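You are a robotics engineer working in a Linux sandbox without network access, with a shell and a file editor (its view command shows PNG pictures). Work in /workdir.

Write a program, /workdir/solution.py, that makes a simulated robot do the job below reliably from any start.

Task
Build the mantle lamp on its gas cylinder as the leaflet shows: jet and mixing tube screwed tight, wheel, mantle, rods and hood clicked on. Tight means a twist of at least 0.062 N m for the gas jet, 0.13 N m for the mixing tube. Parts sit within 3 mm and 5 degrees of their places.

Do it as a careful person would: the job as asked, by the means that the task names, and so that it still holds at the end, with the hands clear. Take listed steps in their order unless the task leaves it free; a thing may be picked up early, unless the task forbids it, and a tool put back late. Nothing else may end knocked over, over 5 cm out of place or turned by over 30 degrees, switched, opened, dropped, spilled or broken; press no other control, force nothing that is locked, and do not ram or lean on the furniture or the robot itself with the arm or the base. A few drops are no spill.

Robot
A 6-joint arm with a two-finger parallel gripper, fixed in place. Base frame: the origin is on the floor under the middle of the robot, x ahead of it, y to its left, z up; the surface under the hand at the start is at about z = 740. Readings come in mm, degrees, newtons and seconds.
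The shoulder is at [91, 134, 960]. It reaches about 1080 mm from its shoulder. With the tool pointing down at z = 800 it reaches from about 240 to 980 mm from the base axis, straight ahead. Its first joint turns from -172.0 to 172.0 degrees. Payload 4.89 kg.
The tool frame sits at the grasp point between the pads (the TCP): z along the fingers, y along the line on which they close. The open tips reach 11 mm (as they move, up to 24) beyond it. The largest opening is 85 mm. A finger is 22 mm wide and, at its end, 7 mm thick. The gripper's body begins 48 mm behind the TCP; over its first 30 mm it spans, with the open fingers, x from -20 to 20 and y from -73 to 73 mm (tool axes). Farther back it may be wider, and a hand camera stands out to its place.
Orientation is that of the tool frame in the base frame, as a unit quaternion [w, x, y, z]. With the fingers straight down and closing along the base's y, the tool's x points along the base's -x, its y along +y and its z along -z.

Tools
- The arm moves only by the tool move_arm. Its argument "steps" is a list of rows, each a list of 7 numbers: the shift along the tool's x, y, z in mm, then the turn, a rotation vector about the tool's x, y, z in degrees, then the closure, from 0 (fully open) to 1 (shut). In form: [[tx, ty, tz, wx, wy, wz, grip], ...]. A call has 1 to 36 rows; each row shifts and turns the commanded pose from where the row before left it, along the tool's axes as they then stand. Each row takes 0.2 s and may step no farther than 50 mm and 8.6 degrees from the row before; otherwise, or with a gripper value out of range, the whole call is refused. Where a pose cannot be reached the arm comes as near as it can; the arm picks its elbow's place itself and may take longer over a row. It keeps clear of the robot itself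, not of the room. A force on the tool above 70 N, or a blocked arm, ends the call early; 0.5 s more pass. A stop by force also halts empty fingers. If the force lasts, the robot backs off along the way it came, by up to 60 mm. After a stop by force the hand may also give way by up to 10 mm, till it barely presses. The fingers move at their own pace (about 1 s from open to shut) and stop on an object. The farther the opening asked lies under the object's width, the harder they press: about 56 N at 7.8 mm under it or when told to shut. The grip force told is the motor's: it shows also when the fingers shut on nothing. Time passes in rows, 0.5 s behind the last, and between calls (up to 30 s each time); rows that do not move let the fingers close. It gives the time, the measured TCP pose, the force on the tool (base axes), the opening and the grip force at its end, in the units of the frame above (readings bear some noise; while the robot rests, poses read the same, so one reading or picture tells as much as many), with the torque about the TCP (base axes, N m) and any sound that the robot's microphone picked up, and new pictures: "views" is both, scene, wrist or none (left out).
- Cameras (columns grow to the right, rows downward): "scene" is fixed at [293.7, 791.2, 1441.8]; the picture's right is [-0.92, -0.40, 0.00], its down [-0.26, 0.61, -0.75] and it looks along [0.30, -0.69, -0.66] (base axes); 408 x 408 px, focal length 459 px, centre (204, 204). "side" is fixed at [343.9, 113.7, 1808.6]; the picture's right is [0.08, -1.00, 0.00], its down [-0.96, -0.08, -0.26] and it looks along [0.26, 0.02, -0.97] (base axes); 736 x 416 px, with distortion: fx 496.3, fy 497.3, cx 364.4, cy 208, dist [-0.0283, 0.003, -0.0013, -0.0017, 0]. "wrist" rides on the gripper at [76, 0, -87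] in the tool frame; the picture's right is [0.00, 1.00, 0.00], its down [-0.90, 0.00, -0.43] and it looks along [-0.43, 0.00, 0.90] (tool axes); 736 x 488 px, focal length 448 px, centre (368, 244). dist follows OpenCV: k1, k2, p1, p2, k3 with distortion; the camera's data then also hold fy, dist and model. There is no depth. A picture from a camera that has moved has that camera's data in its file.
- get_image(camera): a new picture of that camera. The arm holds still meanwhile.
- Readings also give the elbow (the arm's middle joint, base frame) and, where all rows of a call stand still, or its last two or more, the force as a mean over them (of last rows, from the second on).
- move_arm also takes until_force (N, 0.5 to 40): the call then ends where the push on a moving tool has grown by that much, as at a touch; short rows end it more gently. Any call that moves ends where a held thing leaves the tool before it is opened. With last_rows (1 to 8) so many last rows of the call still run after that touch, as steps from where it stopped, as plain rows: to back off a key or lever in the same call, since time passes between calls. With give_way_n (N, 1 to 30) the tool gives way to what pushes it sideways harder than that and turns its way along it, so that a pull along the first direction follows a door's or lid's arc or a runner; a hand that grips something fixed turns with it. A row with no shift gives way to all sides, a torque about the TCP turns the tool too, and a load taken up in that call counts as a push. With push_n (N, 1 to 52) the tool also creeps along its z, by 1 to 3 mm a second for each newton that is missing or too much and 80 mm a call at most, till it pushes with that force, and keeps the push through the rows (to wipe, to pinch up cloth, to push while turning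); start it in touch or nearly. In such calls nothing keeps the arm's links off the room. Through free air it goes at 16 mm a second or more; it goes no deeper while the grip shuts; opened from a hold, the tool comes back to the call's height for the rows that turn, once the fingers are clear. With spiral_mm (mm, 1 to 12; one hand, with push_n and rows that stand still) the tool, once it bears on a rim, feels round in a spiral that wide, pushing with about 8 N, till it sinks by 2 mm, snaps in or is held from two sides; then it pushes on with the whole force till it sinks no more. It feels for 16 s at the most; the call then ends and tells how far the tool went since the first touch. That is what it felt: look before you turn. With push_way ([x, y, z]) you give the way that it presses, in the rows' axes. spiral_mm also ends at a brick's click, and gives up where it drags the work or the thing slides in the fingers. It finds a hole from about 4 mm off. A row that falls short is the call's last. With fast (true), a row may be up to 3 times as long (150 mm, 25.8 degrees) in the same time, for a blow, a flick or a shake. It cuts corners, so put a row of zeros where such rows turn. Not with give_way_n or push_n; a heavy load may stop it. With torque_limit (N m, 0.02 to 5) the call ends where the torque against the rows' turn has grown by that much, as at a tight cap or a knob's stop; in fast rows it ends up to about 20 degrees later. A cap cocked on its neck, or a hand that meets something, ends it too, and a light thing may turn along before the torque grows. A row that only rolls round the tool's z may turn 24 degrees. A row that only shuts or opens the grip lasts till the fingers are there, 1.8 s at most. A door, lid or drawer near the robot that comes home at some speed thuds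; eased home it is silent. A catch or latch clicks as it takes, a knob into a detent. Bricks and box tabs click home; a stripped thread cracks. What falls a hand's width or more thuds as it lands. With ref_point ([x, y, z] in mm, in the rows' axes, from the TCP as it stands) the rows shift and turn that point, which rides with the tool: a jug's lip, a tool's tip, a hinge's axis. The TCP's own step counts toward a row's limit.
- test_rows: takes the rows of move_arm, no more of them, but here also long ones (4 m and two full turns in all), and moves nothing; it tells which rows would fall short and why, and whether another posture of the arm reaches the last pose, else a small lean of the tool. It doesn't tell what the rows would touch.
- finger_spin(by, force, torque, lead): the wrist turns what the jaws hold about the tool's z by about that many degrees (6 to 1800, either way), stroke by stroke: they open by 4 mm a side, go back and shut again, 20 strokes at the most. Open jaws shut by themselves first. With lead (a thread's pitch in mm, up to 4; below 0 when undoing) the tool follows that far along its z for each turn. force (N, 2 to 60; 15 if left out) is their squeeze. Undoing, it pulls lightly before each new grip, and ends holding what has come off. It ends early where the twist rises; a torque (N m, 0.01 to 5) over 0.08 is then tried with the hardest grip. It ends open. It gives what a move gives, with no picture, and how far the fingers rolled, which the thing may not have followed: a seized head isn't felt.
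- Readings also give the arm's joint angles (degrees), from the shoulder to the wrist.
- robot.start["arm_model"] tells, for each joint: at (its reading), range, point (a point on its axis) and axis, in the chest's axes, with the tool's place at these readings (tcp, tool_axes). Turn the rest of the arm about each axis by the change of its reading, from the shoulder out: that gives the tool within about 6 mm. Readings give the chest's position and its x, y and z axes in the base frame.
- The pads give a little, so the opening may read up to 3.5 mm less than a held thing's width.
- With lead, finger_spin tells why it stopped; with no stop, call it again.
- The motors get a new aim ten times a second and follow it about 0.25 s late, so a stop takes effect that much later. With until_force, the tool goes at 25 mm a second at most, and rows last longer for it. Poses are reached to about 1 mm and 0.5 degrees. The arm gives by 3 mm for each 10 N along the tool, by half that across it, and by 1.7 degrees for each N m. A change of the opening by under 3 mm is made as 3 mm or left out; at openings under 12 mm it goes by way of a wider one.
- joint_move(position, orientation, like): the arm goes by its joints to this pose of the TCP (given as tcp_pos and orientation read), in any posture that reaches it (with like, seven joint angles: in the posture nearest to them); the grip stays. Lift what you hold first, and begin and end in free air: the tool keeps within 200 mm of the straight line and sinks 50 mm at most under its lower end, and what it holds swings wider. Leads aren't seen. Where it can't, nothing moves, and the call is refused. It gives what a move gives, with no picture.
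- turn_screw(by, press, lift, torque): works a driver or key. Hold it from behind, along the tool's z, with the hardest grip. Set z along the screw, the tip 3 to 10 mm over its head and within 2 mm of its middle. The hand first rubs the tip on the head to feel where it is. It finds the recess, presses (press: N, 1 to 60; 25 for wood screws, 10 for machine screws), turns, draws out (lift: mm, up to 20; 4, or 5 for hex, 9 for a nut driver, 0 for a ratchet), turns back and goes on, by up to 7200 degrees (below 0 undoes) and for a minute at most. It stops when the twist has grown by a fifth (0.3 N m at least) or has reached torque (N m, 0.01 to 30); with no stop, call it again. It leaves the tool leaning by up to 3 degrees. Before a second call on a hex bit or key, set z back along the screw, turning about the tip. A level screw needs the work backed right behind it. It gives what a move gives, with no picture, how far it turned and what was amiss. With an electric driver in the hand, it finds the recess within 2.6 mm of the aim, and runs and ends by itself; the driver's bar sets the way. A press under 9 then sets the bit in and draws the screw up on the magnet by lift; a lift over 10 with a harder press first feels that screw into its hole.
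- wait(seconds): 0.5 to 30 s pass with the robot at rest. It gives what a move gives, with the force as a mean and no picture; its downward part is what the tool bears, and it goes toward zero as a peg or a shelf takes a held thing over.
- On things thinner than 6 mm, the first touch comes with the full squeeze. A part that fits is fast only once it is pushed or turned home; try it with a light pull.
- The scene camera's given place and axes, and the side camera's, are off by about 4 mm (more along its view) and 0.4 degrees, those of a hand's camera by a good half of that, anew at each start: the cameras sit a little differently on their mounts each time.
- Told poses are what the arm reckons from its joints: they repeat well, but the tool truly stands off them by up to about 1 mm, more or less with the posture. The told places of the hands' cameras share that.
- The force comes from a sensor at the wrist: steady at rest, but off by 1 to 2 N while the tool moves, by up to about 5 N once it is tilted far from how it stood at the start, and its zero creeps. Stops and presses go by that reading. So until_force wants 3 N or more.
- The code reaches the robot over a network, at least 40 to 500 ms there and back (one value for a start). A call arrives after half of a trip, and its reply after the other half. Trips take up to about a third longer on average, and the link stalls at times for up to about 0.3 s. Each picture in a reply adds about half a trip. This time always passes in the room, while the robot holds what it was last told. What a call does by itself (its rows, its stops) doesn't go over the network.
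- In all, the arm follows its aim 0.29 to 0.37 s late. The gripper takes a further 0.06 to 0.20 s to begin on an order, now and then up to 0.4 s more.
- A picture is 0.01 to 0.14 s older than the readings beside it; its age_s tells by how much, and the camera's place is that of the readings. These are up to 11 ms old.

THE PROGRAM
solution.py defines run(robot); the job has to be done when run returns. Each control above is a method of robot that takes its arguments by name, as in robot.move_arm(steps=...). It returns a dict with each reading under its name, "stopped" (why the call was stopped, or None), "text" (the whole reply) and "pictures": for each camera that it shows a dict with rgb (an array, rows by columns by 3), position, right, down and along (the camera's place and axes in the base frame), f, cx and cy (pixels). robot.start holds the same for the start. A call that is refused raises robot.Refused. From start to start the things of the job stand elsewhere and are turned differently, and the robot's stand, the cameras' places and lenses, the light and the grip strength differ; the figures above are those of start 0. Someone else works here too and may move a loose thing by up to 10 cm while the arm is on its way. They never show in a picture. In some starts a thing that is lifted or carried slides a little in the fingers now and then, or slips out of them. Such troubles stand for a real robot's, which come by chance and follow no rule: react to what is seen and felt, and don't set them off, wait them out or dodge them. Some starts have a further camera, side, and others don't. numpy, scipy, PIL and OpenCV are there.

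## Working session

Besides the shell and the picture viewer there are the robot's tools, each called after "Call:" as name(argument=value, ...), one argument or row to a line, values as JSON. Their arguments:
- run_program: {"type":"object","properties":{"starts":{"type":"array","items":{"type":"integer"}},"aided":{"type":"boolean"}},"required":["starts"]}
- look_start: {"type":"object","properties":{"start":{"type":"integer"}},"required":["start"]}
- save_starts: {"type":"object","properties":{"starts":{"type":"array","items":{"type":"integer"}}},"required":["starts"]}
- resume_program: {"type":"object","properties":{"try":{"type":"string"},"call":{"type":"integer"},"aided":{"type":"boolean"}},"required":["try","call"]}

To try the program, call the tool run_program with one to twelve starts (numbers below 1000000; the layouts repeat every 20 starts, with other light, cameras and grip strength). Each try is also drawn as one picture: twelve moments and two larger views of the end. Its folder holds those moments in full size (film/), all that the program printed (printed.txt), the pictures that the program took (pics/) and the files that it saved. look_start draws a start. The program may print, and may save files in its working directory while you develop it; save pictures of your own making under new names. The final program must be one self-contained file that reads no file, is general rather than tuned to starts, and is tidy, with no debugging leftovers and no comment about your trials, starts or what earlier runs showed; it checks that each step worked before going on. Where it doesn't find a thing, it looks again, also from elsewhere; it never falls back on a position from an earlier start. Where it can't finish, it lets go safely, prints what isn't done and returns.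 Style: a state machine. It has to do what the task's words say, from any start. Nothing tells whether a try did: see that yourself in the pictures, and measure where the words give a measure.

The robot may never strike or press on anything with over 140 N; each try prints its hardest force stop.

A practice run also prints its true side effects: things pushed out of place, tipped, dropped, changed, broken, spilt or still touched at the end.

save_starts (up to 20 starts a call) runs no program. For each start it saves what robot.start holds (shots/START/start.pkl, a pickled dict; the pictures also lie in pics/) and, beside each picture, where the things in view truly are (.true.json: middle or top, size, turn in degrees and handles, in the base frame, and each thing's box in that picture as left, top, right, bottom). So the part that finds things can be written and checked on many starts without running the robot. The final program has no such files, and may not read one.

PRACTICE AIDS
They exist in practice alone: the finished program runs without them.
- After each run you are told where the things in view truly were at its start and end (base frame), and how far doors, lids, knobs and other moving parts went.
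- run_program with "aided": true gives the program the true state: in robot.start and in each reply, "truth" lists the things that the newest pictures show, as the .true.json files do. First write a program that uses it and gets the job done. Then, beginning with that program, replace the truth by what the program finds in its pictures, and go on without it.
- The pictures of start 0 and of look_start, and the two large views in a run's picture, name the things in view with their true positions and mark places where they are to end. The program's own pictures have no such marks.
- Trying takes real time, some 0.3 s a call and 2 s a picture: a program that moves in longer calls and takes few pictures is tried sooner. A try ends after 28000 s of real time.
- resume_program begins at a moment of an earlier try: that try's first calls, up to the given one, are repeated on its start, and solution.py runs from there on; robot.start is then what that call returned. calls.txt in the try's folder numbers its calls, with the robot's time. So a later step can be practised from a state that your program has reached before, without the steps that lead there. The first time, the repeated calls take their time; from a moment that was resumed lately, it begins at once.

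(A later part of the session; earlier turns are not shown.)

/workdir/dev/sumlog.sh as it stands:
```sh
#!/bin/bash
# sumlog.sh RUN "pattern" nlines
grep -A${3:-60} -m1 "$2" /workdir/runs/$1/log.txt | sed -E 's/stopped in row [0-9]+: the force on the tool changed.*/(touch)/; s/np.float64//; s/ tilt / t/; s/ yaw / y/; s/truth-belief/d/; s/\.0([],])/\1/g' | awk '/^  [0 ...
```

Call:
run_program(
  starts=[21,23,31,32,33,34,36,39,40,42,45,49],
  aided=true,
)

```text
start 21: the program ran to its end; ended at 962 s after 308 calls; force stops 0; side effects: none; picture: runs/027_start21/film.png
truly, at the start (base frame, mm): lamp dish middle [807.0, 441.0, 758.0], turned -180.0 degrees; spacer ring middle [724.0, 293.0, 756.0], turned -16.0 degrees; air sleeve middle [651.0, 121.0, 757.0], turned 68.0 degrees; lamp glass middle [819.0, 125.0, 799.0], turned -179.0 degrees; valve wheel middle [689.0, 380.0, 765.0], turned -90.0 degrees; gas jet middle [745.0, 145.0, 756.0], turned -105.0 degrees; mixing tube middle [700.0, 220.0, 773.0], turned -90.0 degrees; lamp mantle middle [721.0, -73.0, 765.0], turned -50.0 degrees; guard rod middle [715.0, 570.0, 799.0], turned -90.0 degrees; guard rod middle [715.0, 530.0, 799.0], turned -90.0 degrees; guard rod middle [715.0, 490.0, 799.0], turned -90.0 degrees; guard rod middle [715.0, 450.0, 799.0], turned -90.0 degrees; lamp hood middle [855.0, -35.0, 771.0], turned -90.0 degrees
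truly, at the end (base frame, mm): lamp dish middle [840.0, 271.0, 880.0], turned 90.0 degrees; spacer ring middle [840.0, 270.0, 885.0], turned 51.0 degrees; air sleeve middle [651.0, 121.0, 757.0], turned 68.0 degrees; lamp glass middle [819.0, 125.0, 799.0], turned -179.0 degrees; valve wheel middle [759.0, 270.0, 861.0], turned -90.0 degrees; gas jet middle [840.0, 270.0, 910.0], turned -60.0 degrees; mixing tube middle [700.0, 220.0, 773.0], turned -90.0 degrees; lamp mantle middle [721.0, -73.0, 765.0], turned -50.0 degrees; guard rod middle [715.0, 570.0, 799.0], turned -90.0 degrees; guard rod middle [715.0, 530.0, 799.0], turned -90.0 degrees; guard rod middle [715.0, 490.0, 799.0], turned -90.0 degrees; guard rod middle [715.0, 450.0, 799.0], turned -90.0 degrees; lamp hood middle [855.0, -35.0, 771.0], turned -90.0 degrees; gas cylinder middle [839.0, 270.0, 826.0], turned -90.0 degrees; mantle lamp board middle [785.0, 270.0, 758.0], turned -90.0 degrees
drop wheel; wheel: the part slipped out of the fingers
ring: the fingers did not close on the part as they should
drop ring; ring: the part slipped out of the fingers
drop jet; jet: the part slipped out of the fingers
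jet: the part is no longer where it was
jet: the part did not screw home
jet: the part did not screw home
jet: the part did not screw home
jet: the part did not screw home
jet: the part did not screw home
jet: the part did not screw home
jet: the part did not screw home
jet: the part did not screw home
jet: there is no clear way for the arm
jet: the part did not screw home
jet: the part did not screw home
jet: the part did not screw home
jet: the part did not screw home
jet: the part did not screw home
Not done: jet, tube, sleeve, mantle, rod 0, rod 1, rod 2, rod 3, glass, hood
t 962.1 calls 308 left 10

start 23: the program ran to its end; ended at 515 s after 181 calls; force stops 0; side effects: ml jet on the floor; picture: runs/027_start23/film.png
truly, at the start (base frame, mm): lamp dish middle [705.0, 628.0, 758.0], turned -102.0 degrees; spacer ring middle [595.0, 310.0, 756.0], turned -90.0 degrees; air sleeve middle [545.0, 205.0, 757.0], turned 172.0 degrees; lamp glass middle [762.0, 104.0, 799.0], turned -56.0 degrees; valve wheel middle [589.0, 380.0, 765.0], turned -90.0 degrees; gas jet middle [515.0, 93.0, 756.0], turned 138.0 degrees; mixing tube middle [600.0, 220.0, 773.0], turned -90.0 degrees; lamp mantle middle [898.0, -15.0, 754.0], turned 173.0 degrees; guard rod middle [615.0, 570.0, 799.0], turned -90.0 degrees; guard rod middle [615.0, 530.0, 799.0], turned -90.0 degrees; guard rod middle [615.0, 490.0, 799.0], turned -90.0 degrees; guard rod middle [615.0, 450.0, 799.0], turned -90.0 degrees; lamp hood middle [642.0, -65.0, 771.0], turned 132.0 degrees
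truly, at the end (base frame, mm): lamp dish middle [740.0, 270.0, 880.0], turned 180.0 degrees; spacer ring middle [739.0, 270.0, 885.0], turned -57.0 degrees; air sleeve middle [545.0, 205.0, 757.0], turned 172.0 degrees; lamp glass middle [762.0, 104.0, 799.0], turned -56.0 degrees; valve wheel middle [659.0, 270.0, 861.0], turned -90.0 degrees; gas jet middle [871.0, 127.0, 5.0], turned 97.0 degrees; mixing tube middle [600.0, 220.0, 773.0], turned -90.0 degrees; lamp mantle middle [898.0, -15.0, 754.0], turned 173.0 degrees; guard rod middle [615.0, 570.0, 799.0], turned -90.0 degrees; guard rod middle [615.0, 530.0, 799.0], turned -90.0 degrees; guard rod middle [615.0, 490.0, 799.0], turned -90.0 degrees; guard rod middle [615.0, 450.0, 799.0], turned -90.0 degrees; lamp hood middle [642.0, -65.0, 771.0], turned 132.0 degrees; gas cylinder middle [739.0, 270.0, 826.0], turned -90.0 degrees; mantle lamp board middle [685.0, 270.0, 758.0], turned -90.0 degrees
drop ring; ring: the part slipped out of the fingers
ring: the part is no longer where it was
drop jet; jet: the part slipped out of the fingers
jet: the part is no longer where it was
jet: the part was not found
jet: the part was not found
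jet: the part was not found
jet: the part was not found
jet: the part was not found
jet: the part was not found
jet: the part was not found
jet: the part was not found
jet: the part was not found
jet: the part was not found
jet: the part was not found
jet: the part was not found
Not done: jet, tube, sleeve, mantle, rod 0, rod 1, rod 2, rod 3, glass, hood
t 514.8 calls 181 left 10

start 31: the program ran to its end; ended at 1065 s after 402 calls; force stops 0; side effects: none; picture: runs/027_start31/film.png
truly, at the start (base frame, mm): lamp dish middle [840.0, 402.0, 758.0], turned -4.0 degrees; spacer ring middle [699.0, 147.0, 756.0], turned 8.0 degrees; air sleeve middle [639.0, -14.0, 757.0], turned 34.0 degrees; lamp glass middle [777.0, -40.0, 799.0], turned -161.0 degrees; valve wheel middle [689.0, 230.0, 765.0], turned -90.0 degrees; gas jet middle [647.0, -72.0, 756.0], turned -35.0 degrees; mixing tube middle [696.0, 89.0, 763.0], turned 32.0 degrees; lamp mantle middle [743.0, -209.0, 764.0], turned 15.0 degrees; guard rod middle [715.0, 420.0, 799.0], turned -90.0 degrees; guard rod middle [715.0, 380.0, 799.0], turned -90.0 degrees; guard rod middle [715.0, 340.0, 799.0], turned -90.0 degrees; guard rod middle [715.0, 300.0, 799.0], turned -90.0 degrees; lamp hood middle [864.0, -245.0, 771.0], turned -61.0 degrees; mantle lamp board middle [785.0, 120.0, 758.0], turned -90.0 degrees; gas cylinder middle [839.0, 120.0, 826.0], turned -90.0 degrees
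truly, at the end (base frame, mm): lamp dish middle [840.0, 120.0, 880.0], turned 0.0 degrees; spacer ring middle [840.0, 120.0, 885.0], turned 87.0 degrees; air sleeve middle [840.0, 120.0, 910.0], turned 49.0 degrees; lamp glass middle [840.0, 119.0, 925.0], turned -145.0 degrees; valve wheel middle [759.0, 120.0, 861.0], turned -90.0 degrees; gas jet middle [840.0, 120.0, 903.0], turned -165.0 degrees; mixing tube middle [840.0, 120.0, 912.0], turned -146.0 degrees; lamp mantle middle [840.0, 120.0, 948.0], turned 112.0 degrees; guard rod middle [875.0, 84.0, 925.0], turned -135.0 degrees; guard rod middle [804.0, 85.0, 925.0], turned -150.0 degrees; guard rod middle [805.0, 155.0, 925.0], turned 180.0 degrees; guard rod middle [876.0, 155.0, 925.0], turned -150.0 degrees; lamp hood middle [840.0, 120.0, 986.0], turned -34.0 degrees; gas cylinder middle [839.0, 120.0, 826.0], turned -90.0 degrees; mantle lamp board middle [785.0, 120.0, 758.0], turned -90.0 degrees
drop wheel; wheel: the part slipped out of the fingers
drop dish; dish: the part slipped out of the fingers
drop ring; ring: the part slipped out of the fingers
drop jet; jet: the part slipped out of the fingers
drop tube; tube: the part slipped out of the fingers
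drop mantle; mantle: the part slipped out of the fingers
drop rod 2; rod 2: the part slipped out of the fingers
drop hood; hood: the part slipped out of the fingers
t 1065.2 calls 402 left 0

start 32: the program ran to its end; ended at 1467 s after 548 calls; force stops 0; side effects: none; picture: runs/027_start32/film.png
truly, at the start (base frame, mm): lamp dish middle [612.0, 515.0, 758.0], turned -74.0 degrees; spacer ring middle [495.0, 260.0, 756.0], turned -90.0 degrees; air sleeve middle [444.0, 110.0, 757.0], turned -83.0 degrees; lamp glass middle [589.0, 53.0, 799.0], turned 145.0 degrees; valve wheel middle [489.0, 330.0, 765.0], turned -90.0 degrees; gas jet middle [479.0, 170.0, 756.0], turned 62.0 degrees; mixing tube middle [527.0, 177.0, 763.0], turned -69.0 degrees; lamp mantle middle [501.0, -169.0, 758.0], turned -135.0 degrees; guard rod middle [515.0, 520.0, 799.0], turned -90.0 degrees; guard rod middle [515.0, 480.0, 799.0], turned -90.0 degrees; guard rod middle [515.0, 440.0, 799.0], turned -90.0 degrees; guard rod middle [515.0, 400.0, 799.0], turned -90.0 degrees; lamp hood middle [622.0, -171.0, 769.0], turned -176.0 degrees
truly, at the end (base frame, mm): lamp dish middle [642.0, 220.0, 880.0], turned -180.0 degrees; spacer ring middle [642.0, 220.0, 885.0], turned -47.0 degrees; air sleeve middle [642.0, 220.0, 910.0], turned -74.0 degrees; lamp glass middle [642.0, 221.0, 925.0], turned 131.0 degrees; valve wheel middle [561.0, 221.0, 861.0], turned 90.0 degrees; gas jet middle [642.0, 221.0, 903.0], turned -180.0 degrees; mixing tube middle [642.0, 221.0, 912.0], turned -103.0 degrees; lamp mantle middle [642.0, 221.0, 948.0], turned 121.0 degrees; guard rod middle [607.0, 185.0, 925.0], turned -120.0 degrees; guard rod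 middle [606.0, 256.0, 925.0], turned -180.0 degrees; guard rod middle [677.0, 256.0, 925.0], turned -150.0 degrees; guard rod middle [677.0, 185.0, 925.0], turned 180.0 degrees; lamp hood middle [642.0, 220.0, 986.0], turned -133.0 degrees; gas cylinder middle [641.0, 221.0, 826.0], turned -90.0 degrees; mantle lamp board middle [585.0, 220.0, 758.0], turned -90.0 degrees
drop wheel; wheel: the part slipped out of the fingers
wheel: the part does not go on
wheel: the part does not go on
drop dish; dish: the part slipped out of the fingers
ring: the fingers did not close on the part as they should
drop jet; jet: the part slipped out of the fingers
drop mantle; mantle: the part slipped out of the fingers
drop rod 0; rod 0: the part slipped out of the fingers
drop rod 1; rod 1: the part slipped out of the fingers
drop rod 3; rod 3: the part slipped out of the fingers
drop glass; glass: the part slipped out of the fingers
t 1466.7 calls 548 left 0

start 33: the program ran to its end; ended at 1127 s after 395 calls; force stops 0; side effects: none; picture: runs/027_start33/film.png
truly, at the start (base frame, mm): lamp dish middle [636.0, 463.0, 758.0], turned 116.0 degrees; spacer ring middle [512.0, 326.0, 756.0], turned 150.0 degrees; air sleeve middle [473.0, 101.0, 757.0], turned 14.0 degrees; lamp glass middle [645.0, 105.0, 799.0], turned -90.0 degrees; valve wheel middle [489.0, 380.0, 765.0], turned -90.0 degrees; gas jet middle [571.0, 126.0, 756.0], turned -52.0 degrees; mixing tube middle [522.0, 180.0, 763.0], turned -72.0 degrees; lamp mantle middle [727.0, -36.0, 764.0], turned 165.0 degrees; guard rod middle [515.0, 570.0, 799.0], turned -90.0 degrees; guard rod middle [515.0, 530.0, 799.0], turned -90.0 degrees; guard rod middle [515.0, 490.0, 799.0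], turned -90.0 degrees; guard rod middle [515.0, 450.0, 799.0], turned -90.0 degrees; lamp hood middle [621.0, -82.0, 771.0], turned 165.0 degrees
truly, at the end (base frame, mm): lamp dish middle [640.0, 270.0, 880.0], turned 90.0 degrees; spacer ring middle [640.0, 270.0, 885.0], turned -177.0 degrees; air sleeve middle [640.0, 270.0, 910.0], turned 26.0 degrees; lamp glass middle [640.0, 270.0, 925.0], turned -88.0 degrees; valve wheel middle [559.0, 270.0, 861.0], turned -90.0 degrees; gas jet middle [640.0, 270.0, 903.0], turned -105.0 degrees; mixing tube middle [640.0, 270.0, 912.0], turned -53.0 degrees; lamp mantle middle [640.0, 270.0, 948.0], turned -167.0 degrees; guard rod middle [676.0, 235.0, 925.0], turned -150.0 degrees; guard rod middle [605.0, 235.0, 925.0], turned -150.0 degrees; guard rod middle [605.0, 306.0, 925.0], turned -180.0 degrees; guard rod middle [676.0, 306.0, 925.0], turned -150.0 degrees; lamp hood middle [640.0, 270.0, 986.0], turned -163.0 degrees; gas cylinder middle [639.0, 270.0, 826.0], turned -90.0 degrees; mantle lamp board middle [585.0, 270.0, 758.0], turned -90.0 degrees
sleeve: the fingers did not close on the part as they should
drop sleeve; sleeve: the part slipped out of the fingers
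drop mantle; mantle: the part slipped out of the fingers
drop rod 0; rod 0: the part slipped out of the fingers
drop rod 2; rod 2: the part slipped out of the fingers
drop rod 3; rod 3: the part slipped out of the fingers
drop hood; hood: the part slipped out of the fingers
t 1126.4 calls 395 left 0

start 34: the program ran to its end; ended at 1132 s after 394 calls; force stops 0; side effects: none; picture: runs/027_start34/film.png
truly, at the start (base frame, mm): lamp dish middle [718.0, 316.0, 758.0], turned -113.0 degrees; spacer ring middle [595.0, 160.0, 756.0], turned -90.0 degrees; air sleeve middle [530.0, -132.0, 757.0], turned 98.0 degrees; lamp glass middle [745.0, -45.0, 799.0], turned -90.0 degrees; valve wheel middle [589.0, 230.0, 765.0], turned -90.0 degrees; gas jet middle [521.0, -185.0, 756.0], turned 136.0 degrees; mixing tube middle [625.0, 107.0, 763.0], turned 139.0 degrees; lamp mantle middle [589.0, -185.0, 764.0], turned -118.0 degrees; guard rod middle [615.0, 420.0, 799.0], turned -90.0 degrees; guard rod middle [615.0, 380.0, 799.0], turned -90.0 degrees; guard rod middle [615.0, 340.0, 799.0], turned -90.0 degrees; guard rod middle [615.0, 300.0, 799.0], turned -90.0 degrees; lamp hood middle [742.0, -206.0, 771.0], turned -128.0 degrees; gas cylinder middle [739.0, 120.0, 826.0], turned -90.0 degrees; mantle lamp board middle [685.0, 120.0, 758.0], turned -90.0 degrees
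truly, at the end (base frame, mm): lamp dish middle [740.0, 120.0, 880.0], turned 180.0 degrees; spacer ring middle [741.0, 120.0, 885.0], turned -120.0 degrees; air sleeve middle [740.0, 121.0, 910.0], turned 136.0 degrees; lamp glass middle [740.0, 120.0, 925.0], turned -77.0 degrees; valve wheel middle [659.0, 120.0, 861.0], turned -90.0 degrees; gas jet middle [740.0, 120.0, 903.0], turned -26.0 degrees; mixing tube middle [740.0, 120.0, 912.0], turned -96.0 degrees; lamp mantle middle [740.0, 120.0, 948.0], turned -165.0 degrees; guard rod middle [775.0, 85.0, 925.0], turned -133.0 degrees; guard rod middle [705.0, 85.0, 925.0], turned -164.0 degrees; guard rod middle [705.0, 156.0, 925.0], turned -179.0 degrees; guard rod middle [776.0, 155.0, 925.0], turned -165.0 degrees; lamp hood middle [740.0, 120.0, 986.0], turned -102.0 degrees; gas cylinder middle [739.0, 120.0, 826.0], turned -90.0 degrees; mantle lamp board middle [685.0, 120.0, 758.0], turned -90.0 degrees
drop dish; dish: the part slipped out of the fingers
drop jet; jet: the part slipped out of the fingers
drop sleeve; sleeve: the part slipped out of the fingers
drop rod 1; rod 1: the part slipped out of the fingers
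drop rod 2; rod 2: the part slipped out of the fingers
drop rod 3; rod 3: the part slipped out of the fingers
hood: the part slipped out of the fingers
t 1131.4 calls 394 left 0

start 36: the program ran to its end; ended at 1252 s after 495 calls; force stops 0; side effects: none; picture: runs/027_start36/film.png
truly, at the start (base frame, mm): lamp dish middle [682.0, 507.0, 758.0], turned -84.0 degrees; spacer ring middle [551.0, 238.0, 756.0], turned -149.0 degrees; air sleeve middle [485.0, 196.0, 757.0], turned -118.0 degrees; lamp glass middle [689.0, 119.0, 799.0], turned -100.0 degrees; valve wheel middle [539.0, 380.0, 765.0], turned -90.0 degrees; gas jet middle [510.0, 307.0, 756.0], turned -97.0 degrees; mixing tube middle [547.0, 187.0, 763.0], turned -2.0 degrees; lamp mantle middle [582.0, -3.0, 764.0], turned -142.0 degrees; guard rod middle [565.0, 570.0, 799.0], turned -90.0 degrees; guard rod middle [565.0, 530.0, 799.0], turned -90.0 degrees; guard rod middle [565.0, 490.0, 799.0], turned -90.0 degrees; guard rod middle [565.0, 450.0, 799.0], turned -90.0 degrees; lamp hood middle [709.0, -87.0, 771.0], turned -103.0 degrees
truly, at the end (base frame, mm): lamp dish middle [690.0, 271.0, 880.0], turned -90.0 degrees; spacer ring middle [690.0, 270.0, 885.0], turned 179.0 degrees; air sleeve middle [690.0, 271.0, 910.0], turned -139.0 degrees; lamp glass middle [690.0, 270.0, 925.0], turned -144.0 degrees; valve wheel middle [609.0, 270.0, 861.0], turned 90.0 degrees; gas jet middle [690.0, 270.0, 903.0], turned -60.0 degrees; mixing tube middle [690.0, 270.0, 912.0], turned 105.0 degrees; lamp mantle middle [690.0, 270.0, 948.0], turned -31.0 degrees; guard rod middle [726.0, 235.0, 925.0], turned -150.0 degrees; guard rod middle [655.0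, 235.0, 925.0], turned -150.0 degrees; guard rod middle [655.0, 306.0, 925.0], turned -180.0 degrees; guard rod middle [726.0, 306.0, 925.0], turned -150.0 degrees; lamp hood middle [690.0, 271.0, 986.0], turned -68.0 degrees; gas cylinder middle [689.0, 270.0, 826.0], turned -90.0 degrees; mantle lamp board middle [635.0, 270.0, 758.0], turned -90.0 degrees
drop wheel; wheel: the part slipped out of the fingers
drop dish; dish: the part slipped out of the fingers
drop jet; jet: the part slipped out of the fingers
drop tube; tube: the part slipped out of the fingers
drop sleeve; sleeve: the part slipped out of the fingers
drop mantle; mantle: the part slipped out of the fingers
mantle: the part does not click
drop rod 0; rod 0: the part slipped out of the fingers
drop rod 3; rod 3: the part slipped out of the fingers
drop hood; hood: the part slipped out of the fingers
hood: the part slipped out of the fingers
t 1251.8 calls 495 left 0

start 39: the program ran to its end; ended at 1090 s after 385 calls; force stops 0; side effects: none; picture: runs/027_start39/film.png
truly, at the start (base frame, mm): lamp dish middle [712.0, 309.0, 758.0], turned 87.0 degrees; spacer ring middle [605.0, 139.0, 756.0], turned 25.0 degrees; air sleeve middle [525.0, 164.0, 757.0], turned -14.0 degrees; lamp glass middle [745.0, -45.0, 799.0], turned -90.0 degrees; valve wheel middle [589.0, 230.0, 765.0], turned -90.0 degrees; gas jet middle [562.0, 267.0, 756.0], turned -67.0 degrees; mixing tube middle [600.0, 70.0, 773.0], turned -90.0 degrees; lamp mantle middle [801.0, -135.0, 765.0], turned 68.0 degrees; guard rod middle [615.0, 420.0, 799.0], turned -90.0 degrees; guard rod middle [615.0, 380.0, 799.0], turned -90.0 degrees; guard rod middle [615.0, 340.0, 799.0], turned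 -90.0 degrees; guard rod middle [615.0, 300.0, 799.0], turned -90.0 degrees; lamp hood middle [749.0, -240.0, 771.0], turned 98.0 degrees; gas cylinder middle [739.0, 120.0, 826.0], turned -90.0 degrees; mantle lamp board middle [685.0, 120.0, 758.0], turned -90.0 degrees
truly, at the end (base frame, mm): lamp dish middle [741.0, 120.0, 880.0], turned 0.0 degrees; spacer ring middle [739.0, 120.0, 885.0], turned 31.0 degrees; air sleeve middle [740.0, 120.0, 910.0], turned -15.0 degrees; lamp glass middle [740.0, 120.0, 925.0], turned -76.0 degrees; valve wheel middle [659.0, 120.0, 861.0], turned 90.0 degrees; gas jet middle [740.0, 120.0, 903.0], turned -135.0 degrees; mixing tube middle [740.0, 120.0, 912.0], turned -132.0 degrees; lamp mantle middle [740.0, 120.0, 948.0], turned -165.0 degrees; guard rod middle [776.0, 85.0, 925.0], turned -134.0 degrees; guard rod middle [705.0, 84.0, 925.0], turned -150.0 degrees; guard rod middle [705.0, 155.0, 925.0], turned 178.0 degrees; guard rod middle [776.0, 155.0, 925.0], turned -154.0 degrees; lamp hood middle [741.0, 120.0, 986.0], turned 130.0 degrees; gas cylinder middle [739.0, 120.0, 826.0], turned -90.0 degrees; mantle lamp board middle [685.0, 120.0, 758.0], turned -90.0 degrees
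drop wheel; wheel: the part slipped out of the fingers
drop jet; jet: the part slipped out of the fingers
drop tube; tube: the part slipped out of the fingers
drop rod 0; rod 0: the part slipped out of the fingers
drop rod 1; rod 1: the part slipped out of the fingers
drop rod 2; rod 2: the part slipped out of the fingers
drop rod 3; rod 3: the part slipped out of the fingers
t 1089.9 calls 385 left 0

start 40: the program ran to its end; ended at 1571 s after 610 calls; force stops 0; side effects: none; picture: runs/027_start40/film.png
truly, at the start (base frame, mm): lamp dish middle [654.0, 443.0, 758.0], turned -82.0 degrees; spacer ring middle [559.0, 209.0, 756.0], turned 46.0 degrees; air sleeve middle [620.0, 11.0, 757.0], turned -18.0 degrees; lamp glass middle [712.0, 23.0, 799.0], turned 158.0 degrees; valve wheel middle [539.0, 280.0, 765.0], turned -90.0 degrees; gas jet middle [620.0, 304.0, 756.0], turned 81.0 degrees; mixing tube middle [546.0, 141.0, 763.0], turned -161.0 degrees; lamp mantle middle [504.0, -123.0, 765.0], turned 109.0 degrees; guard rod middle [565.0, 470.0, 799.0], turned -90.0 degrees; guard rod middle [565.0, 430.0, 799.0], turned -90.0 degrees; guard rod middle [565.0, 390.0, 799.0], turned -90.0 degrees; guard rod middle [565.0, 350.0, 799.0], turned -90.0 degrees; lamp hood middle [646.0, -228.0, 767.0], turned 90.0 degrees
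truly, at the end (base frame, mm): lamp dish middle [693.0, 169.0, 880.0], turned -179.0 degrees; spacer ring middle [692.0, 169.0, 885.0], turned 46.0 degrees; air sleeve middle [692.0, 169.0, 910.0], turned 3.0 degrees; lamp glass middle [693.0, 169.0, 925.0], turned 178.0 degrees; valve wheel middle [611.0, 168.0, 861.0], turned 91.0 degrees; gas jet middle [693.0, 169.0, 903.0], turned -119.0 degrees; mixing tube middle [693.0, 169.0, 912.0], turned -169.0 degrees; lamp mantle middle [693.0, 169.0, 948.0], turned 166.0 degrees; guard rod middle [658.0, 133.0, 925.0], turned -104.0 degrees; guard rod middle [657.0, 203.0, 925.0], turned -180.0 degrees; guard rod middle [728.0, 204.0, 925.0], turned -150.0 degrees; guard rod middle [729.0, 134.0, 925.0], turned 180.0 degrees; lamp hood middle [693.0, 169.0, 986.0], turned 138.0 degrees; gas cylinder middle [692.0, 169.0, 826.0], turned -89.0 degrees; mantle lamp board middle [636.0, 170.0, 758.0], turned -90.0 degrees
drop wheel; wheel: the part slipped out of the fingers
wheel: the part does not go on
wheel: the part does not go on
wheel: the part does not go on
drop dish; dish: the part slipped out of the fingers
drop ring; ring: the part slipped out of the fingers
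drop jet; jet: the part slipped out of the fingers
jet: the part is no longer where it was
drop tube; tube: the part slipped out of the fingers
drop rod 1; rod 1: the part slipped out of the fingers
drop glass; glass: the part slipped out of the fingers
drop hood; hood: the part slipped out of the fingers
t 1571.1 calls 610 left 0

start 42: the program ran to its end; ended at 1116 s after 445 calls; force stops 0; side effects: none; picture: runs/027_start42/film.png
truly, at the start (base frame, mm): lamp dish middle [684.0, 553.0, 758.0], turned 135.0 degrees; spacer ring middle [545.0, 310.0, 756.0], turned -90.0 degrees; air sleeve middle [455.0, 231.0, 752.0], turned 106.0 degrees; lamp glass middle [512.0, 85.0, 799.0], turned -34.0 degrees; valve wheel middle [539.0, 380.0, 765.0], turned -90.0 degrees; gas jet middle [470.0, 465.0, 756.0], turned 40.0 degrees; mixing tube middle [570.0, 201.0, 763.0], turned -62.0 degrees; lamp mantle middle [574.0, -47.0, 765.0], turned -113.0 degrees; guard rod middle [565.0, 570.0, 799.0], turned -90.0 degrees; guard rod middle [565.0, 530.0, 799.0], turned -90.0 degrees; guard rod middle [565.0, 490.0, 799.0], turned -90.0 degrees; guard rod middle [565.0, 450.0, 799.0], turned -90.0 degrees; lamp hood middle [706.0, -118.0, 769.0], turned -157.0 degrees; gas cylinder middle [689.0, 270.0, 826.0], turned -90.0 degrees; mantle lamp board middle [635.0, 270.0, 758.0], turned -90.0 degrees
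truly, at the end (base frame, mm): lamp dish middle [690.0, 270.0, 880.0], turned 90.0 degrees; spacer ring middle [691.0, 270.0, 885.0], turned -72.0 degrees; air sleeve middle [690.0, 270.0, 910.0], turned -135.0 degrees; lamp glass middle [690.0, 271.0, 925.0], turned -30.0 degrees; valve wheel middle [609.0, 270.0, 861.0], turned -90.0 degrees; gas jet middle [690.0, 270.0, 903.0], turned -120.0 degrees; mixing tube middle [690.0, 270.0, 912.0], turned 133.0 degrees; guard rod middle [726.0, 235.0, 925.0], turned -154.0 degrees; guard rod middle [655.0, 235.0, 925.0], turned -150.0 degrees; guard rod middle [655.0, 305.0, 925.0], turned 180.0 degrees; guard rod middle [726.0, 306.0, 925.0], turned -150.0 degrees; lamp hood middle [690.0, 270.0, 986.0], turned -113.0 degrees; gas cylinder middle [689.0, 270.0, 826.0], turned -90.0 degrees; mantle lamp board middle [635.0, 270.0, 758.0], turned -90.0 degrees
drop wheel; wheel: the part slipped out of the fingers
drop dish; dish: the part slipped out of the fingers
drop sleeve; sleeve: the part slipped out of the fingers
drop rod 3; rod 3: the part slipped out of the fingers
drop hood; hood: the part slipped out of the fingers
t 1116.1 calls 445 left 0

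start 45: the program ran to its end; ended at 1192 s after 398 calls; force stops 0; side effects: none; picture: runs/027_start45/film.png
truly, at the start (base frame, mm): lamp dish middle [773.0, 279.0, 758.0], turned 58.0 degrees; spacer ring middle [651.0, 58.0, 756.0], turned -34.0 degrees; air sleeve middle [580.0, 111.0, 757.0], turned -37.0 degrees; lamp glass middle [709.0, -85.0, 799.0], turned -129.0 degrees; valve wheel middle [639.0, 180.0, 765.0], turned -90.0 degrees; gas jet middle [556.0, 219.0, 745.0], turned -136.0 degrees; mixing tube middle [682.0, -1.0, 763.0], turned -63.0 degrees; lamp mantle middle [598.0, -209.0, 765.0], turned -77.0 degrees; guard rod middle [665.0, 370.0, 799.0], turned -90.0 degrees; guard rod middle [665.0, 330.0, 799.0], turned -90.0 degrees; guard rod middle [665.0, 290.0, 799.0], turned -90.0 degrees; guard rod middle [665.0, 250.0, 799.0], turned -90.0 degrees; lamp hood middle [735.0, -281.0, 771.0], turned -174.0 degrees
truly, at the end (base frame, mm): lamp dish middle [791.0, 71.0, 880.0], turned 90.0 degrees; spacer ring middle [790.0, 70.0, 885.0], turned -12.0 degrees; air sleeve middle [790.0, 70.0, 910.0], turned -35.0 degrees; lamp glass middle [709.0, -85.0, 799.0], turned -129.0 degrees; valve wheel middle [709.0, 70.0, 861.0], turned 90.0 degrees; gas jet middle [790.0, 70.0, 903.0], turned -150.0 degrees; mixing tube middle [790.0, 70.0, 912.0], turned -78.0 degrees; lamp mantle middle [616.0, -171.0, 772.0], turned -16.0 degrees; guard rod middle [665.0, 370.0, 799.0], turned -90.0 degrees; guard rod middle [665.0, 330.0, 799.0], turned -90.0 degrees; guard rod middle [665.0, 290.0, 799.0], turned -90.0 degrees; guard rod middle [665.0, 250.0, 799.0], turned -90.0 degrees; lamp hood middle [735.0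, -281.0, 771.0], turned -174.0 degrees; gas cylinder middle [789.0, 70.0, 826.0], turned -90.0 degrees; mantle lamp board middle [735.0, 70.0, 758.0], turned -90.0 degrees
drop wheel; wheel: the part slipped out of the fingers
drop tube; tube: the part slipped out of the fingers
drop mantle; mantle: the part slipped out of the fingers
Not done: mantle, rod 0, rod 1, rod 2, rod 3, glass, hood
t 1192.1 calls 398 left 7

start 49: the program ran to its end; ended at 587 s after 214 calls; force stops 0; side effects: none; picture: runs/027_start49/film.png
truly, at the start (base frame, mm): lamp dish middle [812.0, 413.0, 758.0], turned -77.0 degrees; spacer ring middle [645.0, 160.0, 756.0], turned -90.0 degrees; air sleeve middle [574.0, 36.0, 757.0], turned 32.0 degrees; lamp glass middle [807.0, -67.0, 799.0], turned 0.0 degrees; valve wheel middle [639.0, 230.0, 765.0], turned -90.0 degrees; gas jet middle [554.0, -91.0, 745.0], turned 115.0 degrees; mixing tube middle [644.0, 54.0, 763.0], turned -72.0 degrees; lamp mantle middle [594.0, -173.0, 765.0], turned -4.0 degrees; guard rod middle [665.0, 420.0, 799.0], turned -90.0 degrees; guard rod middle [665.0, 380.0, 799.0], turned -90.0 degrees; guard rod middle [665.0, 340.0, 799.0], turned -90.0 degrees; guard rod middle [665.0, 300.0, 799.0], turned -90.0 degrees; lamp hood middle [826.0, -221.0, 771.0], turned 95.0 degrees; gas cylinder middle [789.0, 120.0, 826.0], turned -90.0 degrees; mantle lamp board middle [735.0, 120.0, 758.0], turned -90.0 degrees
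truly, at the end (base frame, mm): lamp dish middle [812.0, 413.0, 758.0], turned -77.0 degrees; spacer ring middle [645.0, 160.0, 756.0], turned -90.0 degrees; air sleeve middle [574.0, 36.0, 757.0], turned 32.0 degrees; lamp glass middle [807.0, -67.0, 799.0], turned 0.0 degrees; valve wheel middle [695.0, -160.0, 762.0], turned -131.0 degrees; gas jet middle [554.0, -91.0, 745.0], turned 115.0 degrees; mixing tube middle [644.0, 54.0, 763.0], turned -72.0 degrees; lamp mantle middle [594.0, -173.0, 765.0], turned -4.0 degrees; guard rod middle [665.0, 420.0, 799.0], turned -90.0 degrees; guard rod middle [665.0, 380.0, 799.0], turned -90.0 degrees; guard rod middle [665.0, 340.0, 799.0], turned -90.0 degrees; guard rod middle [665.0, 300.0, 799.0], turned -90.0 degrees; lamp hood middle [826.0, -221.0, 771.0], turned 95.0 degrees; gas cylinder middle [789.0, 120.0, 826.0], turned -90.0 degrees; mantle lamp board middle [735.0, 120.0, 758.0], turned -90.0 degrees
drop wheel; wheel: the part slipped out of the fingers
Not done: wheel, dish, ring, jet, tube, sleeve, mantle, rod 0, rod 1, rod 2, rod 3, glass, hood
t 586.8 calls 214 left 13
```

```bash
cd /workdir && W=150 dev/sumlog.sh 027_start21 "INJECTED DROP jet" 75 | head -52; echo =====; W=150 dev/sumlog.sh 027_start49 "INJECTED DROP wheel" 70 | head -40
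```

```text
    INJECTED DROP jet [736.7 147.  820.4]
TROUBLE the part slipped out of the fingers
FIND_PART jet (call 155) 
    truth [728, 146, 761] t180 y-65.0 d [-16.8   1.1   5.1]
TROUBLE the part is no longer where it was
FIND_PART jet (call 157) 
SURVEY jet (call 157) 
FIND_PART jet (call 163) 
    truth [728, 146, 761] t180 y-65.0 d [-0.9  1.9  3.3]
PICK jet (call 165) (0, array([-1. , -0.1,  0. ]), (4.0))
    truth [728, 146, 761] t180 y-65.0 d [-0.3  0.7  4.2]
  170 t476 move1  p[728.6 146.2 779.2] F[-0.9 -0.7 -0.1] w10.6  
SET_ON jet (call 171) 
    truth [839, 270, 925] t178 y-58.0 d [-0.4 -0.4  4.9]
  176 t491 move11 {'until_force': 4} p[839.9 270.3 927.9] F[-0.9 -0.1  1.3] w10.6  STOP (touch)
    after lower h=2.3
  177 t492 move1  p[839.9 270.3 927.9] F[-0.8 -0.1  0.6] w10.6  
  178 t494 move1  p[840.  270.3 927.9] F[-0.8  0.   0.5] w22.1  
CHECK jet (call 179) 
    truth [840, 270, 910] t177 y-58.0 d [ 0.2 -0.4  4. ]
    check 0.62 [-0.3 -0.2 -1.2] 1.2
TIGHTEN jet (call 181) 
  187 t562 fing0 {'by': 720, 'force': 15, 'torque': 0.11, 'lead': 1.0} p[840.1 270.3 929.3] F[-0.4  0.   0.4] w16.8   fingers rolled: 720.0 strokes: 6
  188 t614 fing0 {'by': 720, 'force': 15, 'torque': 0.11, 'lead': 1.0} p[840.1 270.1 929.8] F[-0.1  0.6 -1.1] w15.8   fingers rolled: 720.0 strokes: 6
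  189 t666 fing0 {'by': 720, 'force': 15, 'torque': 0.11, 'lead': 1.0} p[840.1 270.5 931.9] F[-1.   0.  -0.4] w16.8   fingers rolled: 720.0 strokes: 6
  190 t667 move1  p[840.1 270.5 931.9] F[-1.2 -0.2 -0.3] w16.8  
  191 t668 move1  p[840.1 270.5 931.8] F[-1.1  0.  -0.3] w22.1  
TROUBLE the part did not screw home
CHECK jet (call 192) 
    truth [840, 270, 910] t179 y-60.0 d [ 0.2 -0.4  7. ]
    check 0.63 [ 0.1 -0.3  1.9] 1.3
TIGHTEN jet (call 194) 
  200 t689 move1  p[840.3 269.4 926.3] F[-0.6 -0.1  0.9] w22.1  
  201 t690 move1  p[840.1 269.6 926.6] F[-0.7  0.   0.5] w22.1  
TROUBLE the part did not screw home
=====
    INJECTED DROP wheel [634.  231.3 870.8]
TROUBLE the part slipped out of the fingers
FIND_PART wheel (call 26) 
    truth [676, 162, 762] t180 y-142.0 d [ 36.8 -68.4  -3.8]
FIND_PART wheel (call 28) 
    truth [676, 162, 762] t180 y-142.0 d [ 0.4  0.3 -0.8]
SHIFT_PART wheel (call 30) 
    truth [676, 162, 762] t180 y-142.0 d [-0.1  0.1 -0.1]
  38 t123 move1  p[670.6 163.3 777.8] F[-0.9  2.2 -1.2] w30.0  
  43 t138 move17 {'until_force': 3} p[ 689.8 -118.9  777.8] F[-0.2  2.3 -0.1] w30.0  STOP (touch)
  44 t139 move1  p[ 689.7 -118.9  777.8] F[-0.5  2.1 -0.3] w30.0  
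  45 t141 move1  p[ 689.7 -119.   777.8] F[-0.9  1.8 -0.5] w43.7  
FIND_PART wheel (call 46) 
    truth [695, -120, 762] t180 y-143.0 d [-0.3  0.5 -0.4]
SHIFT_PART wheel (call 48) 
    truth [695, -120, 762] t180 y-143.0 d [-0.1  0.3 -0.6]
  55 t167 move1  p[ 695.4 -120.3  775.9] F[-0.7  1.   1.2] w30.4  
  61 t182 move17 {'until_force': 3} p[ 695.5 -160.   776.1] F[0.1 0.7 1.3] w30.0  STOP (touch)
  62 t183 move1  p[ 695.5 -160.   776.1] F[0.  0.6 1.2] w30.0  
  63 t185 move1  p[ 695.5 -160.   776.1] F[-0.3  1.   1. ] w44.1  
FIND_PART wheel (call 64) 
    truth [695, -160, 762] t180 y-143.0 d [-0.3  0.1 -0.9]
SHIFT_PART wheel (call 66) 
    truth [695, -160, 762] t180 y-143.0 d [-0.1  0.4 -0.3]
  69 t206 move1  p[ 695.  -160.   775.4] F[-0.6  0.8  1. ] w28.8  
  72 t215 move17 {'until_force': 3} p[ 694.9 -160.6  775.4] F[-0.1  0.6  1. ] w28.8  STOP (touch)
  73 t216 move1  p[ 694.9 -160.5  775.4] F[-0.4  0.4  0.6] w28.8  
  74 t218 move1  p[ 694.9 -160.5  775.4] F[-0.7  0.7  0.6] w42.8  
FIND_PART wheel (call 75) 
```

```bash
cd /workdir && W=150 dev/sumlog.sh 027_start45 "INJECTED DROP mantle" 70 | head -36; echo =====; W=150 dev/sumlog.sh 027_start32 "INJECTED DROP wheel" 150 | grep -v "move1 " | head -60
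```

```text
    INJECTED DROP mantle [ 590.1 -212.2  889.2]
TROUBLE the part slipped out of the fingers
FIND_PART mantle (call 192) 
    truth [591, -208, 772] t180 y-10.0 d [-6.7  1.2  7.8]
SHIFT_PART mantle (call 194) 
    truth [591, -208, 772] t180 y-10.0 d [0.3 0.5 0.7]
  198 t721 move1  p[ 590.8 -209.1  775.7] F[0.1 0.1 1. ] w27.5  
  204 t735 move17 {'until_force': 3} p[ 615.1 -170.2  775.7] F[ 0.2  0.1 -0.4] w27.5  STOP (touch)
  205 t736 move1  p[ 615.1 -170.2  775.7] F[ 0.3  0.1 -0.6] w27.5  
  206 t738 move1  p[ 615.2 -170.2  775.7] F[ 0.2  0.  -0.3] w40.8  
FIND_PART mantle (call 207) 
    truth [615, -170, 772] t180 y-10.0 d [-0.1  0.2  0.4]
SHIFT_PART mantle (call 209) 
    truth [615, -170, 772] t180 y-10.0 d [ 0.  -0.1  0.8]
  215 t760 move1  p[ 615.7 -170.3  775.5] F[ 0.1 -0.4 -0.2] w27.5  
  218 t769 move17 {'until_force': 3} p[ 616.2 -170.7  775.5] F[0.  0.3 0.4] w27.5  STOP (touch)
  219 t770 move1  p[ 616.2 -170.7  775.5] F[ 0.5  0.3 -0.1] w27.5  
  220 t772 move1  p[ 616.2 -170.7  775.5] F[ 0.2  0.4 -0.3] w40.5  
FIND_PART mantle (call 221) 
    truth [616, -171, 772] t180 y-10.0 d [-0.  -0.2  0.7]
SHIFT_PART mantle (call 223) 
    truth [616, -171, 772] t180 y-10.0 d [-0.1 -0.2  0.7]
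  231 t797 move1  p[ 617.  -171.5  774.7] F[ 0.9 -1.6  2.2] w27.3  
  235 t808 move17 {'until_force': 3} p[ 615.8 -170.5  774.8] F[ 0.1 -0.4 -0.8] w27.3  STOP (touch)
  236 t809 move1  p[ 615.9 -170.5  774.8] F[ 0.2 -0.2 -0.4] w27.3  
  237 t810 move1  p[ 615.1 -170.5  774.8] F[ 0.1  0.1 -0.2] w40.5  
FIND_PART mantle (call 238) 
    truth [615, -170, 772] t180 y-12.0 d [-0.3  0.7 -0.1]
SHIFT_PART mantle (call 240) 
=====
    INJECTED DROP wheel [483.2 330.1 871.3]
TROUBLE the part slipped out of the fingers
FIND_PART wheel (call 29) 
    truth [531, 344, 765] t90 y-51.0 d [42.1 13.4 -0. ]
FIND_PART wheel (call 31) 
    truth [531, 344, 765] t90 y-51.0 d [-0.1  0.1  0.2]
PICK wheel (call 33) (75, array([-0.8, -0.6, -0.3]), (2.6))
    truth [531, 344, 765] t90 y-51.0 d [ 0.1 -0.1  0.1]
SET_ON wheel (call 38) 
    truth [538, 220, 862] t90 y-90.0 d [ 0.1 -0.3  0.7]
  43 t118 move13 {'until_force': 4} p[541.2 221.  874.9] F[-1.8  1.  -0.3] w28.5  STOP (touch)
    after lower h=12.4
    after press h=12.3
    after feel h=11.4
TROUBLE the part does not go on
PUT_BACK wheel (call 46) 
  52 t150 move17 {'until_force': 3} p[527.1 341.7 778.7] F[-0.8  1.  -0.3] w28.5  STOP (touch)
FIND_LAMP wheel (call 55) 
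    truth [531, 345, 765] t90 y-51.0 d [-0.   0.   0.2]
SURVEY wheel (call 64) 
FIND_PART wheel (call 70) 
    truth [531, 345, 765] t90 y-51.0 d [-0.4  0.6 -0.3]
PICK wheel (call 72) (75, array([-0.7, -0.6, -0.3]), (2.9))
    truth [531, 345, 765] t90 y-51.0 d [-0.2 -0.  -0.3]
SET_ON wheel (call 79) 
    truth [539, 220, 861] t90 y-90.0 d [ 0.1  0.1 -0.2]
  82 t240 move13 {'until_force': 4} p[542.8 220.5 874.9] F[-2.1  0.8 -0.7] w28.5  STOP (touch)
    after lower h=12.2
    after press h=12.2
    after feel h=11.1
TROUBLE the part does not go on
PUT_BACK wheel (call 85) 
  89 t270 move17 {'until_force': 3} p[527.3 342.7 778.7] F[-0.4  0.9  0.3] w28.5  STOP (touch)
FIND_LAMP wheel (call 92) 
    truth [531, 345, 765] t90 y-51.0 d [ 0.2 -0.5 -0. ]
SURVEY wheel (call 101) 
FIND_PART wheel (call 107) 
    truth [531, 345, 765] t90 y-51.0 d [-0.1 -0.7 -0.3]
SHIFT_PART wheel (call 109) 
    truth [531, 345, 765] t90 y-51.0 d [ 0.1 -0.7 -0.5]
```

```bash
cd /workdir && W=150 dev/sumlog.sh 027_start32 "SHIFT_PART wheel" 60 | grep -v "move1 " | head -30; echo; W=150 dev/sumlog.sh 027_start40 "INJECTED DROP wheel" 290 | grep -v "move1 \|move17" | grep -v "^FIND_PART\|^SURVEY" | head -64; for s in 36 39 45 31 42 21; do echo $s; W=150 dev/sumlog.sh 027_start$s "INJECTED DROP wheel" 50 | grep "truth\|after" | head -7; done
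```

```text
SHIFT_PART wheel (call 109) 
    truth [531, 345, 765] t90 y-51.0 d [ 0.1 -0.7 -0.5]
  123 t366 move17 {'until_force': 3} p[705.  379.6 776.3] F[0.  0.1 0. ] w21.8  STOP (touch)
FIND_PART wheel (call 126) 
    truth [705, 379, 765] t90 y-51.0 d [ 0.4 -1.  -1.1]
PICK wheel (call 128) (75, array([ 0.7,  0.6, -0.3]), (1.7))
    truth [705, 379, 765] t90 y-51.0 d [ 0.5 -0.5 -0.1]
SET_ON wheel (call 134) 
    truth [539, 221, 861] t90 y89.0 d [-0.1  0.2  0.5]
  138 t402 move13 {'until_force': 4} p[554.4 221.3 875. ] F[-2.2  0.8 -0.8] w28.9  STOP (touch)
    after lower h=0.6
    after press h=-0.9
CHECK wheel (call 144) 
    truth [561, 221, 861] t90 y90.0 d [ 0.8  0.2 -0.1]
    check 0.99 [ 0.5  0.2 -0.2] 0.5
FIND_PART dish (call 146) 
    truth [612, 515, 758] t0 y-74.0 d [-0.  -0.6 -0.1]
PICK dish (call 148) (0, array([ 0.3, -1. , -0. ]), (0.5))
    truth [612, 515, 758] t0 y-74.0 d [-0.1 -0.6  0.5]

    INJECTED DROP wheel [533.9 279.3 848.1]
TROUBLE the part slipped out of the fingers
    truth [582, 293, 765] t90 y-50.0 d [43.  13.4 -1.1]
    truth [582, 293, 765] t90 y-50.0 d [-0.7  0.1 -0.2]
PICK wheel (call 33) (75, array([-0.7, -0.6, -0.3]), (2.1))
    truth [582, 293, 765] t90 y-50.0 d [-0.4  0.3 -0.6]
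SET_ON wheel (call 38) 
    truth [588, 170, 861] t90 y-90.0 d [-0.2  0.3  0.2]
  41 t109 move13 {'until_force': 4} p[591.4 170.4 875.7] F[-0.1 -0.4  0. ] w28.5  STOP (touch)
    after lower h=12.4
    after press h=12.2
    after feel h=11.5
TROUBLE the part does not go on
PUT_BACK wheel (call 45) 
FIND_LAMP wheel (call 54) 
    truth [583, 294, 765] t90 y-49.0 d [ 0.5  1.  -0.4]
    truth [583, 294, 765] t90 y-49.0 d [ 0.   1.3 -0.9]
PICK wheel (call 71) (75, array([-0.7, -0.6, -0.3]), (2.2))
    truth [583, 294, 765] t90 y-49.0 d [ 0.3  0.8 -0.3]
SET_ON wheel (call 78) 
    truth [588, 168, 861] t90 y-90.0 d [ 0.1  0.1 -0. ]
  83 t229 move13 {'until_force': 4} p[592.9 168.4 874.9] F[ 0.6 -0.3 -0.7] w28.8  STOP (touch)
    after lower h=11.9
    after press h=11.8
    after feel h=11.1
TROUBLE the part does not go on
PUT_BACK wheel (call 86) 
FIND_LAMP wheel (call 95) 
    truth [582, 293, 765] t90 y-49.0 d [-0.4 -0.  -0.6]
    truth [582, 293, 765] t90 y-49.0 d [-1.   1.1 -0.8]
SHIFT_PART wheel (call 112) 
    truth [582, 293, 765] t90 y-49.0 d [-0.3  0.  -0.5]
    truth [754, 330, 765] t90 y-139.0 d [ 0.   0.2 -0.5]
PICK wheel (call 129) (75, array([-0.6,  0.7, -0.3]), (0.7))
    truth [754, 330, 765] t90 y-139.0 d [-0.5  0.6 -0.5]
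SET_ON wheel (call 137) 
    truth [589, 168, 863] t90 y-90.0 d [-0.3 -0.1 -0.1]
  140 t384 move13 {'until_force': 4} p[594.2 167.7 875.9] F[ 0.2 -0.3 -0.4] w28.5  STOP (touch)
    after lower h=11.6
    after press h=11.5
    after feel h=10.6
TROUBLE the part does not go on
PUT_BACK wheel (call 144) 
FIND_LAMP wheel (call 153) 
    truth [755, 330, 765] t90 y-139.0 d [-0.1  0.4 -0.3]
    truth [755, 330, 765] t90 y-139.0 d [-0.4  0.3 -0.8]
PICK wheel (call 170) (75, array([ 0.6, -0.7, -0.3]), (1.7))
    truth [755, 330, 765] t90 y-139.0 d [ 0.   0.1 -0.5]
SET_ON wheel (call 177) 
    truth [591, 166, 862] t90 y91.0 d [-0.2 -0.   0.5]
  181 t505 move13 {'until_force': 4} p[602.  167.1 875.2] F[ 1.2  0.1 -0.9] w28.5  STOP (touch)
    after lower h=4.7
    after press h=0.9
    after press h=0.1
CHECK wheel (call 190) 
    truth [611, 168, 861] t90 y91.0 d [-0.6  0.6 -0.4]
    check 0.91 [ 0.1  0.3 -0.3] 0.2
    truth [655, 443, 758] t0 y-83.0 d [-0.1  0.5  0.2]
PICK dish (call 194) (0, array([ 0.1, -1. ,  0. ]), (1.2))
    truth [655, 443, 758] t0 y-83.0 d [-0.1  0.2  0.2]
SET_ON dish (call 199) 
36
    truth [575, 342, 765] t90 y-180.0 d [ 36.  -37.   -0.7]
    truth [575, 342, 765] t90 y-180.0 d [ 0.2  1.  -0.7]
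    truth [575, 342, 765] t90 y-180.0 d [ 0.5  1.2 -0.8]
    truth [554, 349, 765] t90 y-179.0 d [-0.3  0.2 -0.8]
    truth [554, 349, 765] t90 y-179.0 d [ 0.1  0.5 -0.7]
    truth [587, 269, 861] t90 y90.0 d [-0.2  0.4 -0.6]
    after lower h=8.1
39
    truth [589, 196, 765] t90 y90.0 d [ -0.2 -34.3  -0.7]
    truth [589, 196, 765] t90 y90.0 d [-0.3  0.3 -0.9]
    truth [589, 196, 765] t90 y90.0 d [-0.5  0.2 -1.3]
    truth [638, 120, 861] t90 y90.0 d [-0.5 -0.3 -1.4]
    after lower h=0.9
    after press h=-0.4
    truth [659, 120, 861] t90 y90.0 d [-0.  -0.  -1.1]
45
    truth [669, 179, 762] t0 y-96.0 d [29.5 -0.5 -3. ]
    truth [669, 179, 762] t0 y-96.0 d [-0.1  0.3  1.4]
    truth [687, 70, 861] t90 y90.0 d [-1.4 -0.2  0.3]
    after lower h=0.4
    after press h=-0.9
    truth [709, 70, 861] t90 y90.0 d [0.  0.  0.2]
    truth [773, 279, 758] t0 y58.0 d [-0.5 -0.2  1.6]
31
    truth [689, 231, 765] t90 y-91.0 d [ 0.5  0.8 -0.4]
    truth [689, 231, 765] t90 y-91.0 d [-0.3  0.6 -0.3]
    truth [738, 120, 860] t90 y-90.0 d [ 0.6  0.4 -0.5]
    after lower h=1.1
    after press h=-0.2
    truth [759, 120, 861] t90 y-90.0 d [0.3 0.3 0.2]
    truth [840, 402, 758] t0 y-4.0 d [0.3 0.5 0.2]
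42
    truth [563, 379, 762] t0 y-92.0 d [24.  -0.6 -3.3]
    truth [563, 379, 762] t0 y-92.0 d [-0.2  0.3  0.9]
    truth [676, 69, 762] t0 y-93.0 d [ 0.4 -0.2  0. ]
    truth [676, 69, 762] t0 y-93.0 d [ 0.7 -0.4  0.8]
    truth [587, 270, 861] t90 y-90.0 d [-1.   0.1 -0.3]
    after lower h=0.4
    after press h=-1.0
21
    truth [748, 370, 765] t90 y-95.0 d [ 59.5 -10.8  -0.7]
    truth [748, 370, 765] t90 y-95.0 d [-0.1  0.1 -0.3]
    truth [748, 370, 765] t90 y-95.0 d [-0.2  0.1 -0.1]
    truth [705, 30, 765] t90 y-96.0 d [ 0.3  0.  -0. ]
    truth [705, 30, 765] t90 y-96.0 d [0.  0.1 0.2]
    truth [737, 271, 863] t90 y-90.0 d [0.7 0.3 1.2]
    truth [738, 270, 861] t93 y-31.0 d [-0.3 -0.4  0.4]
```

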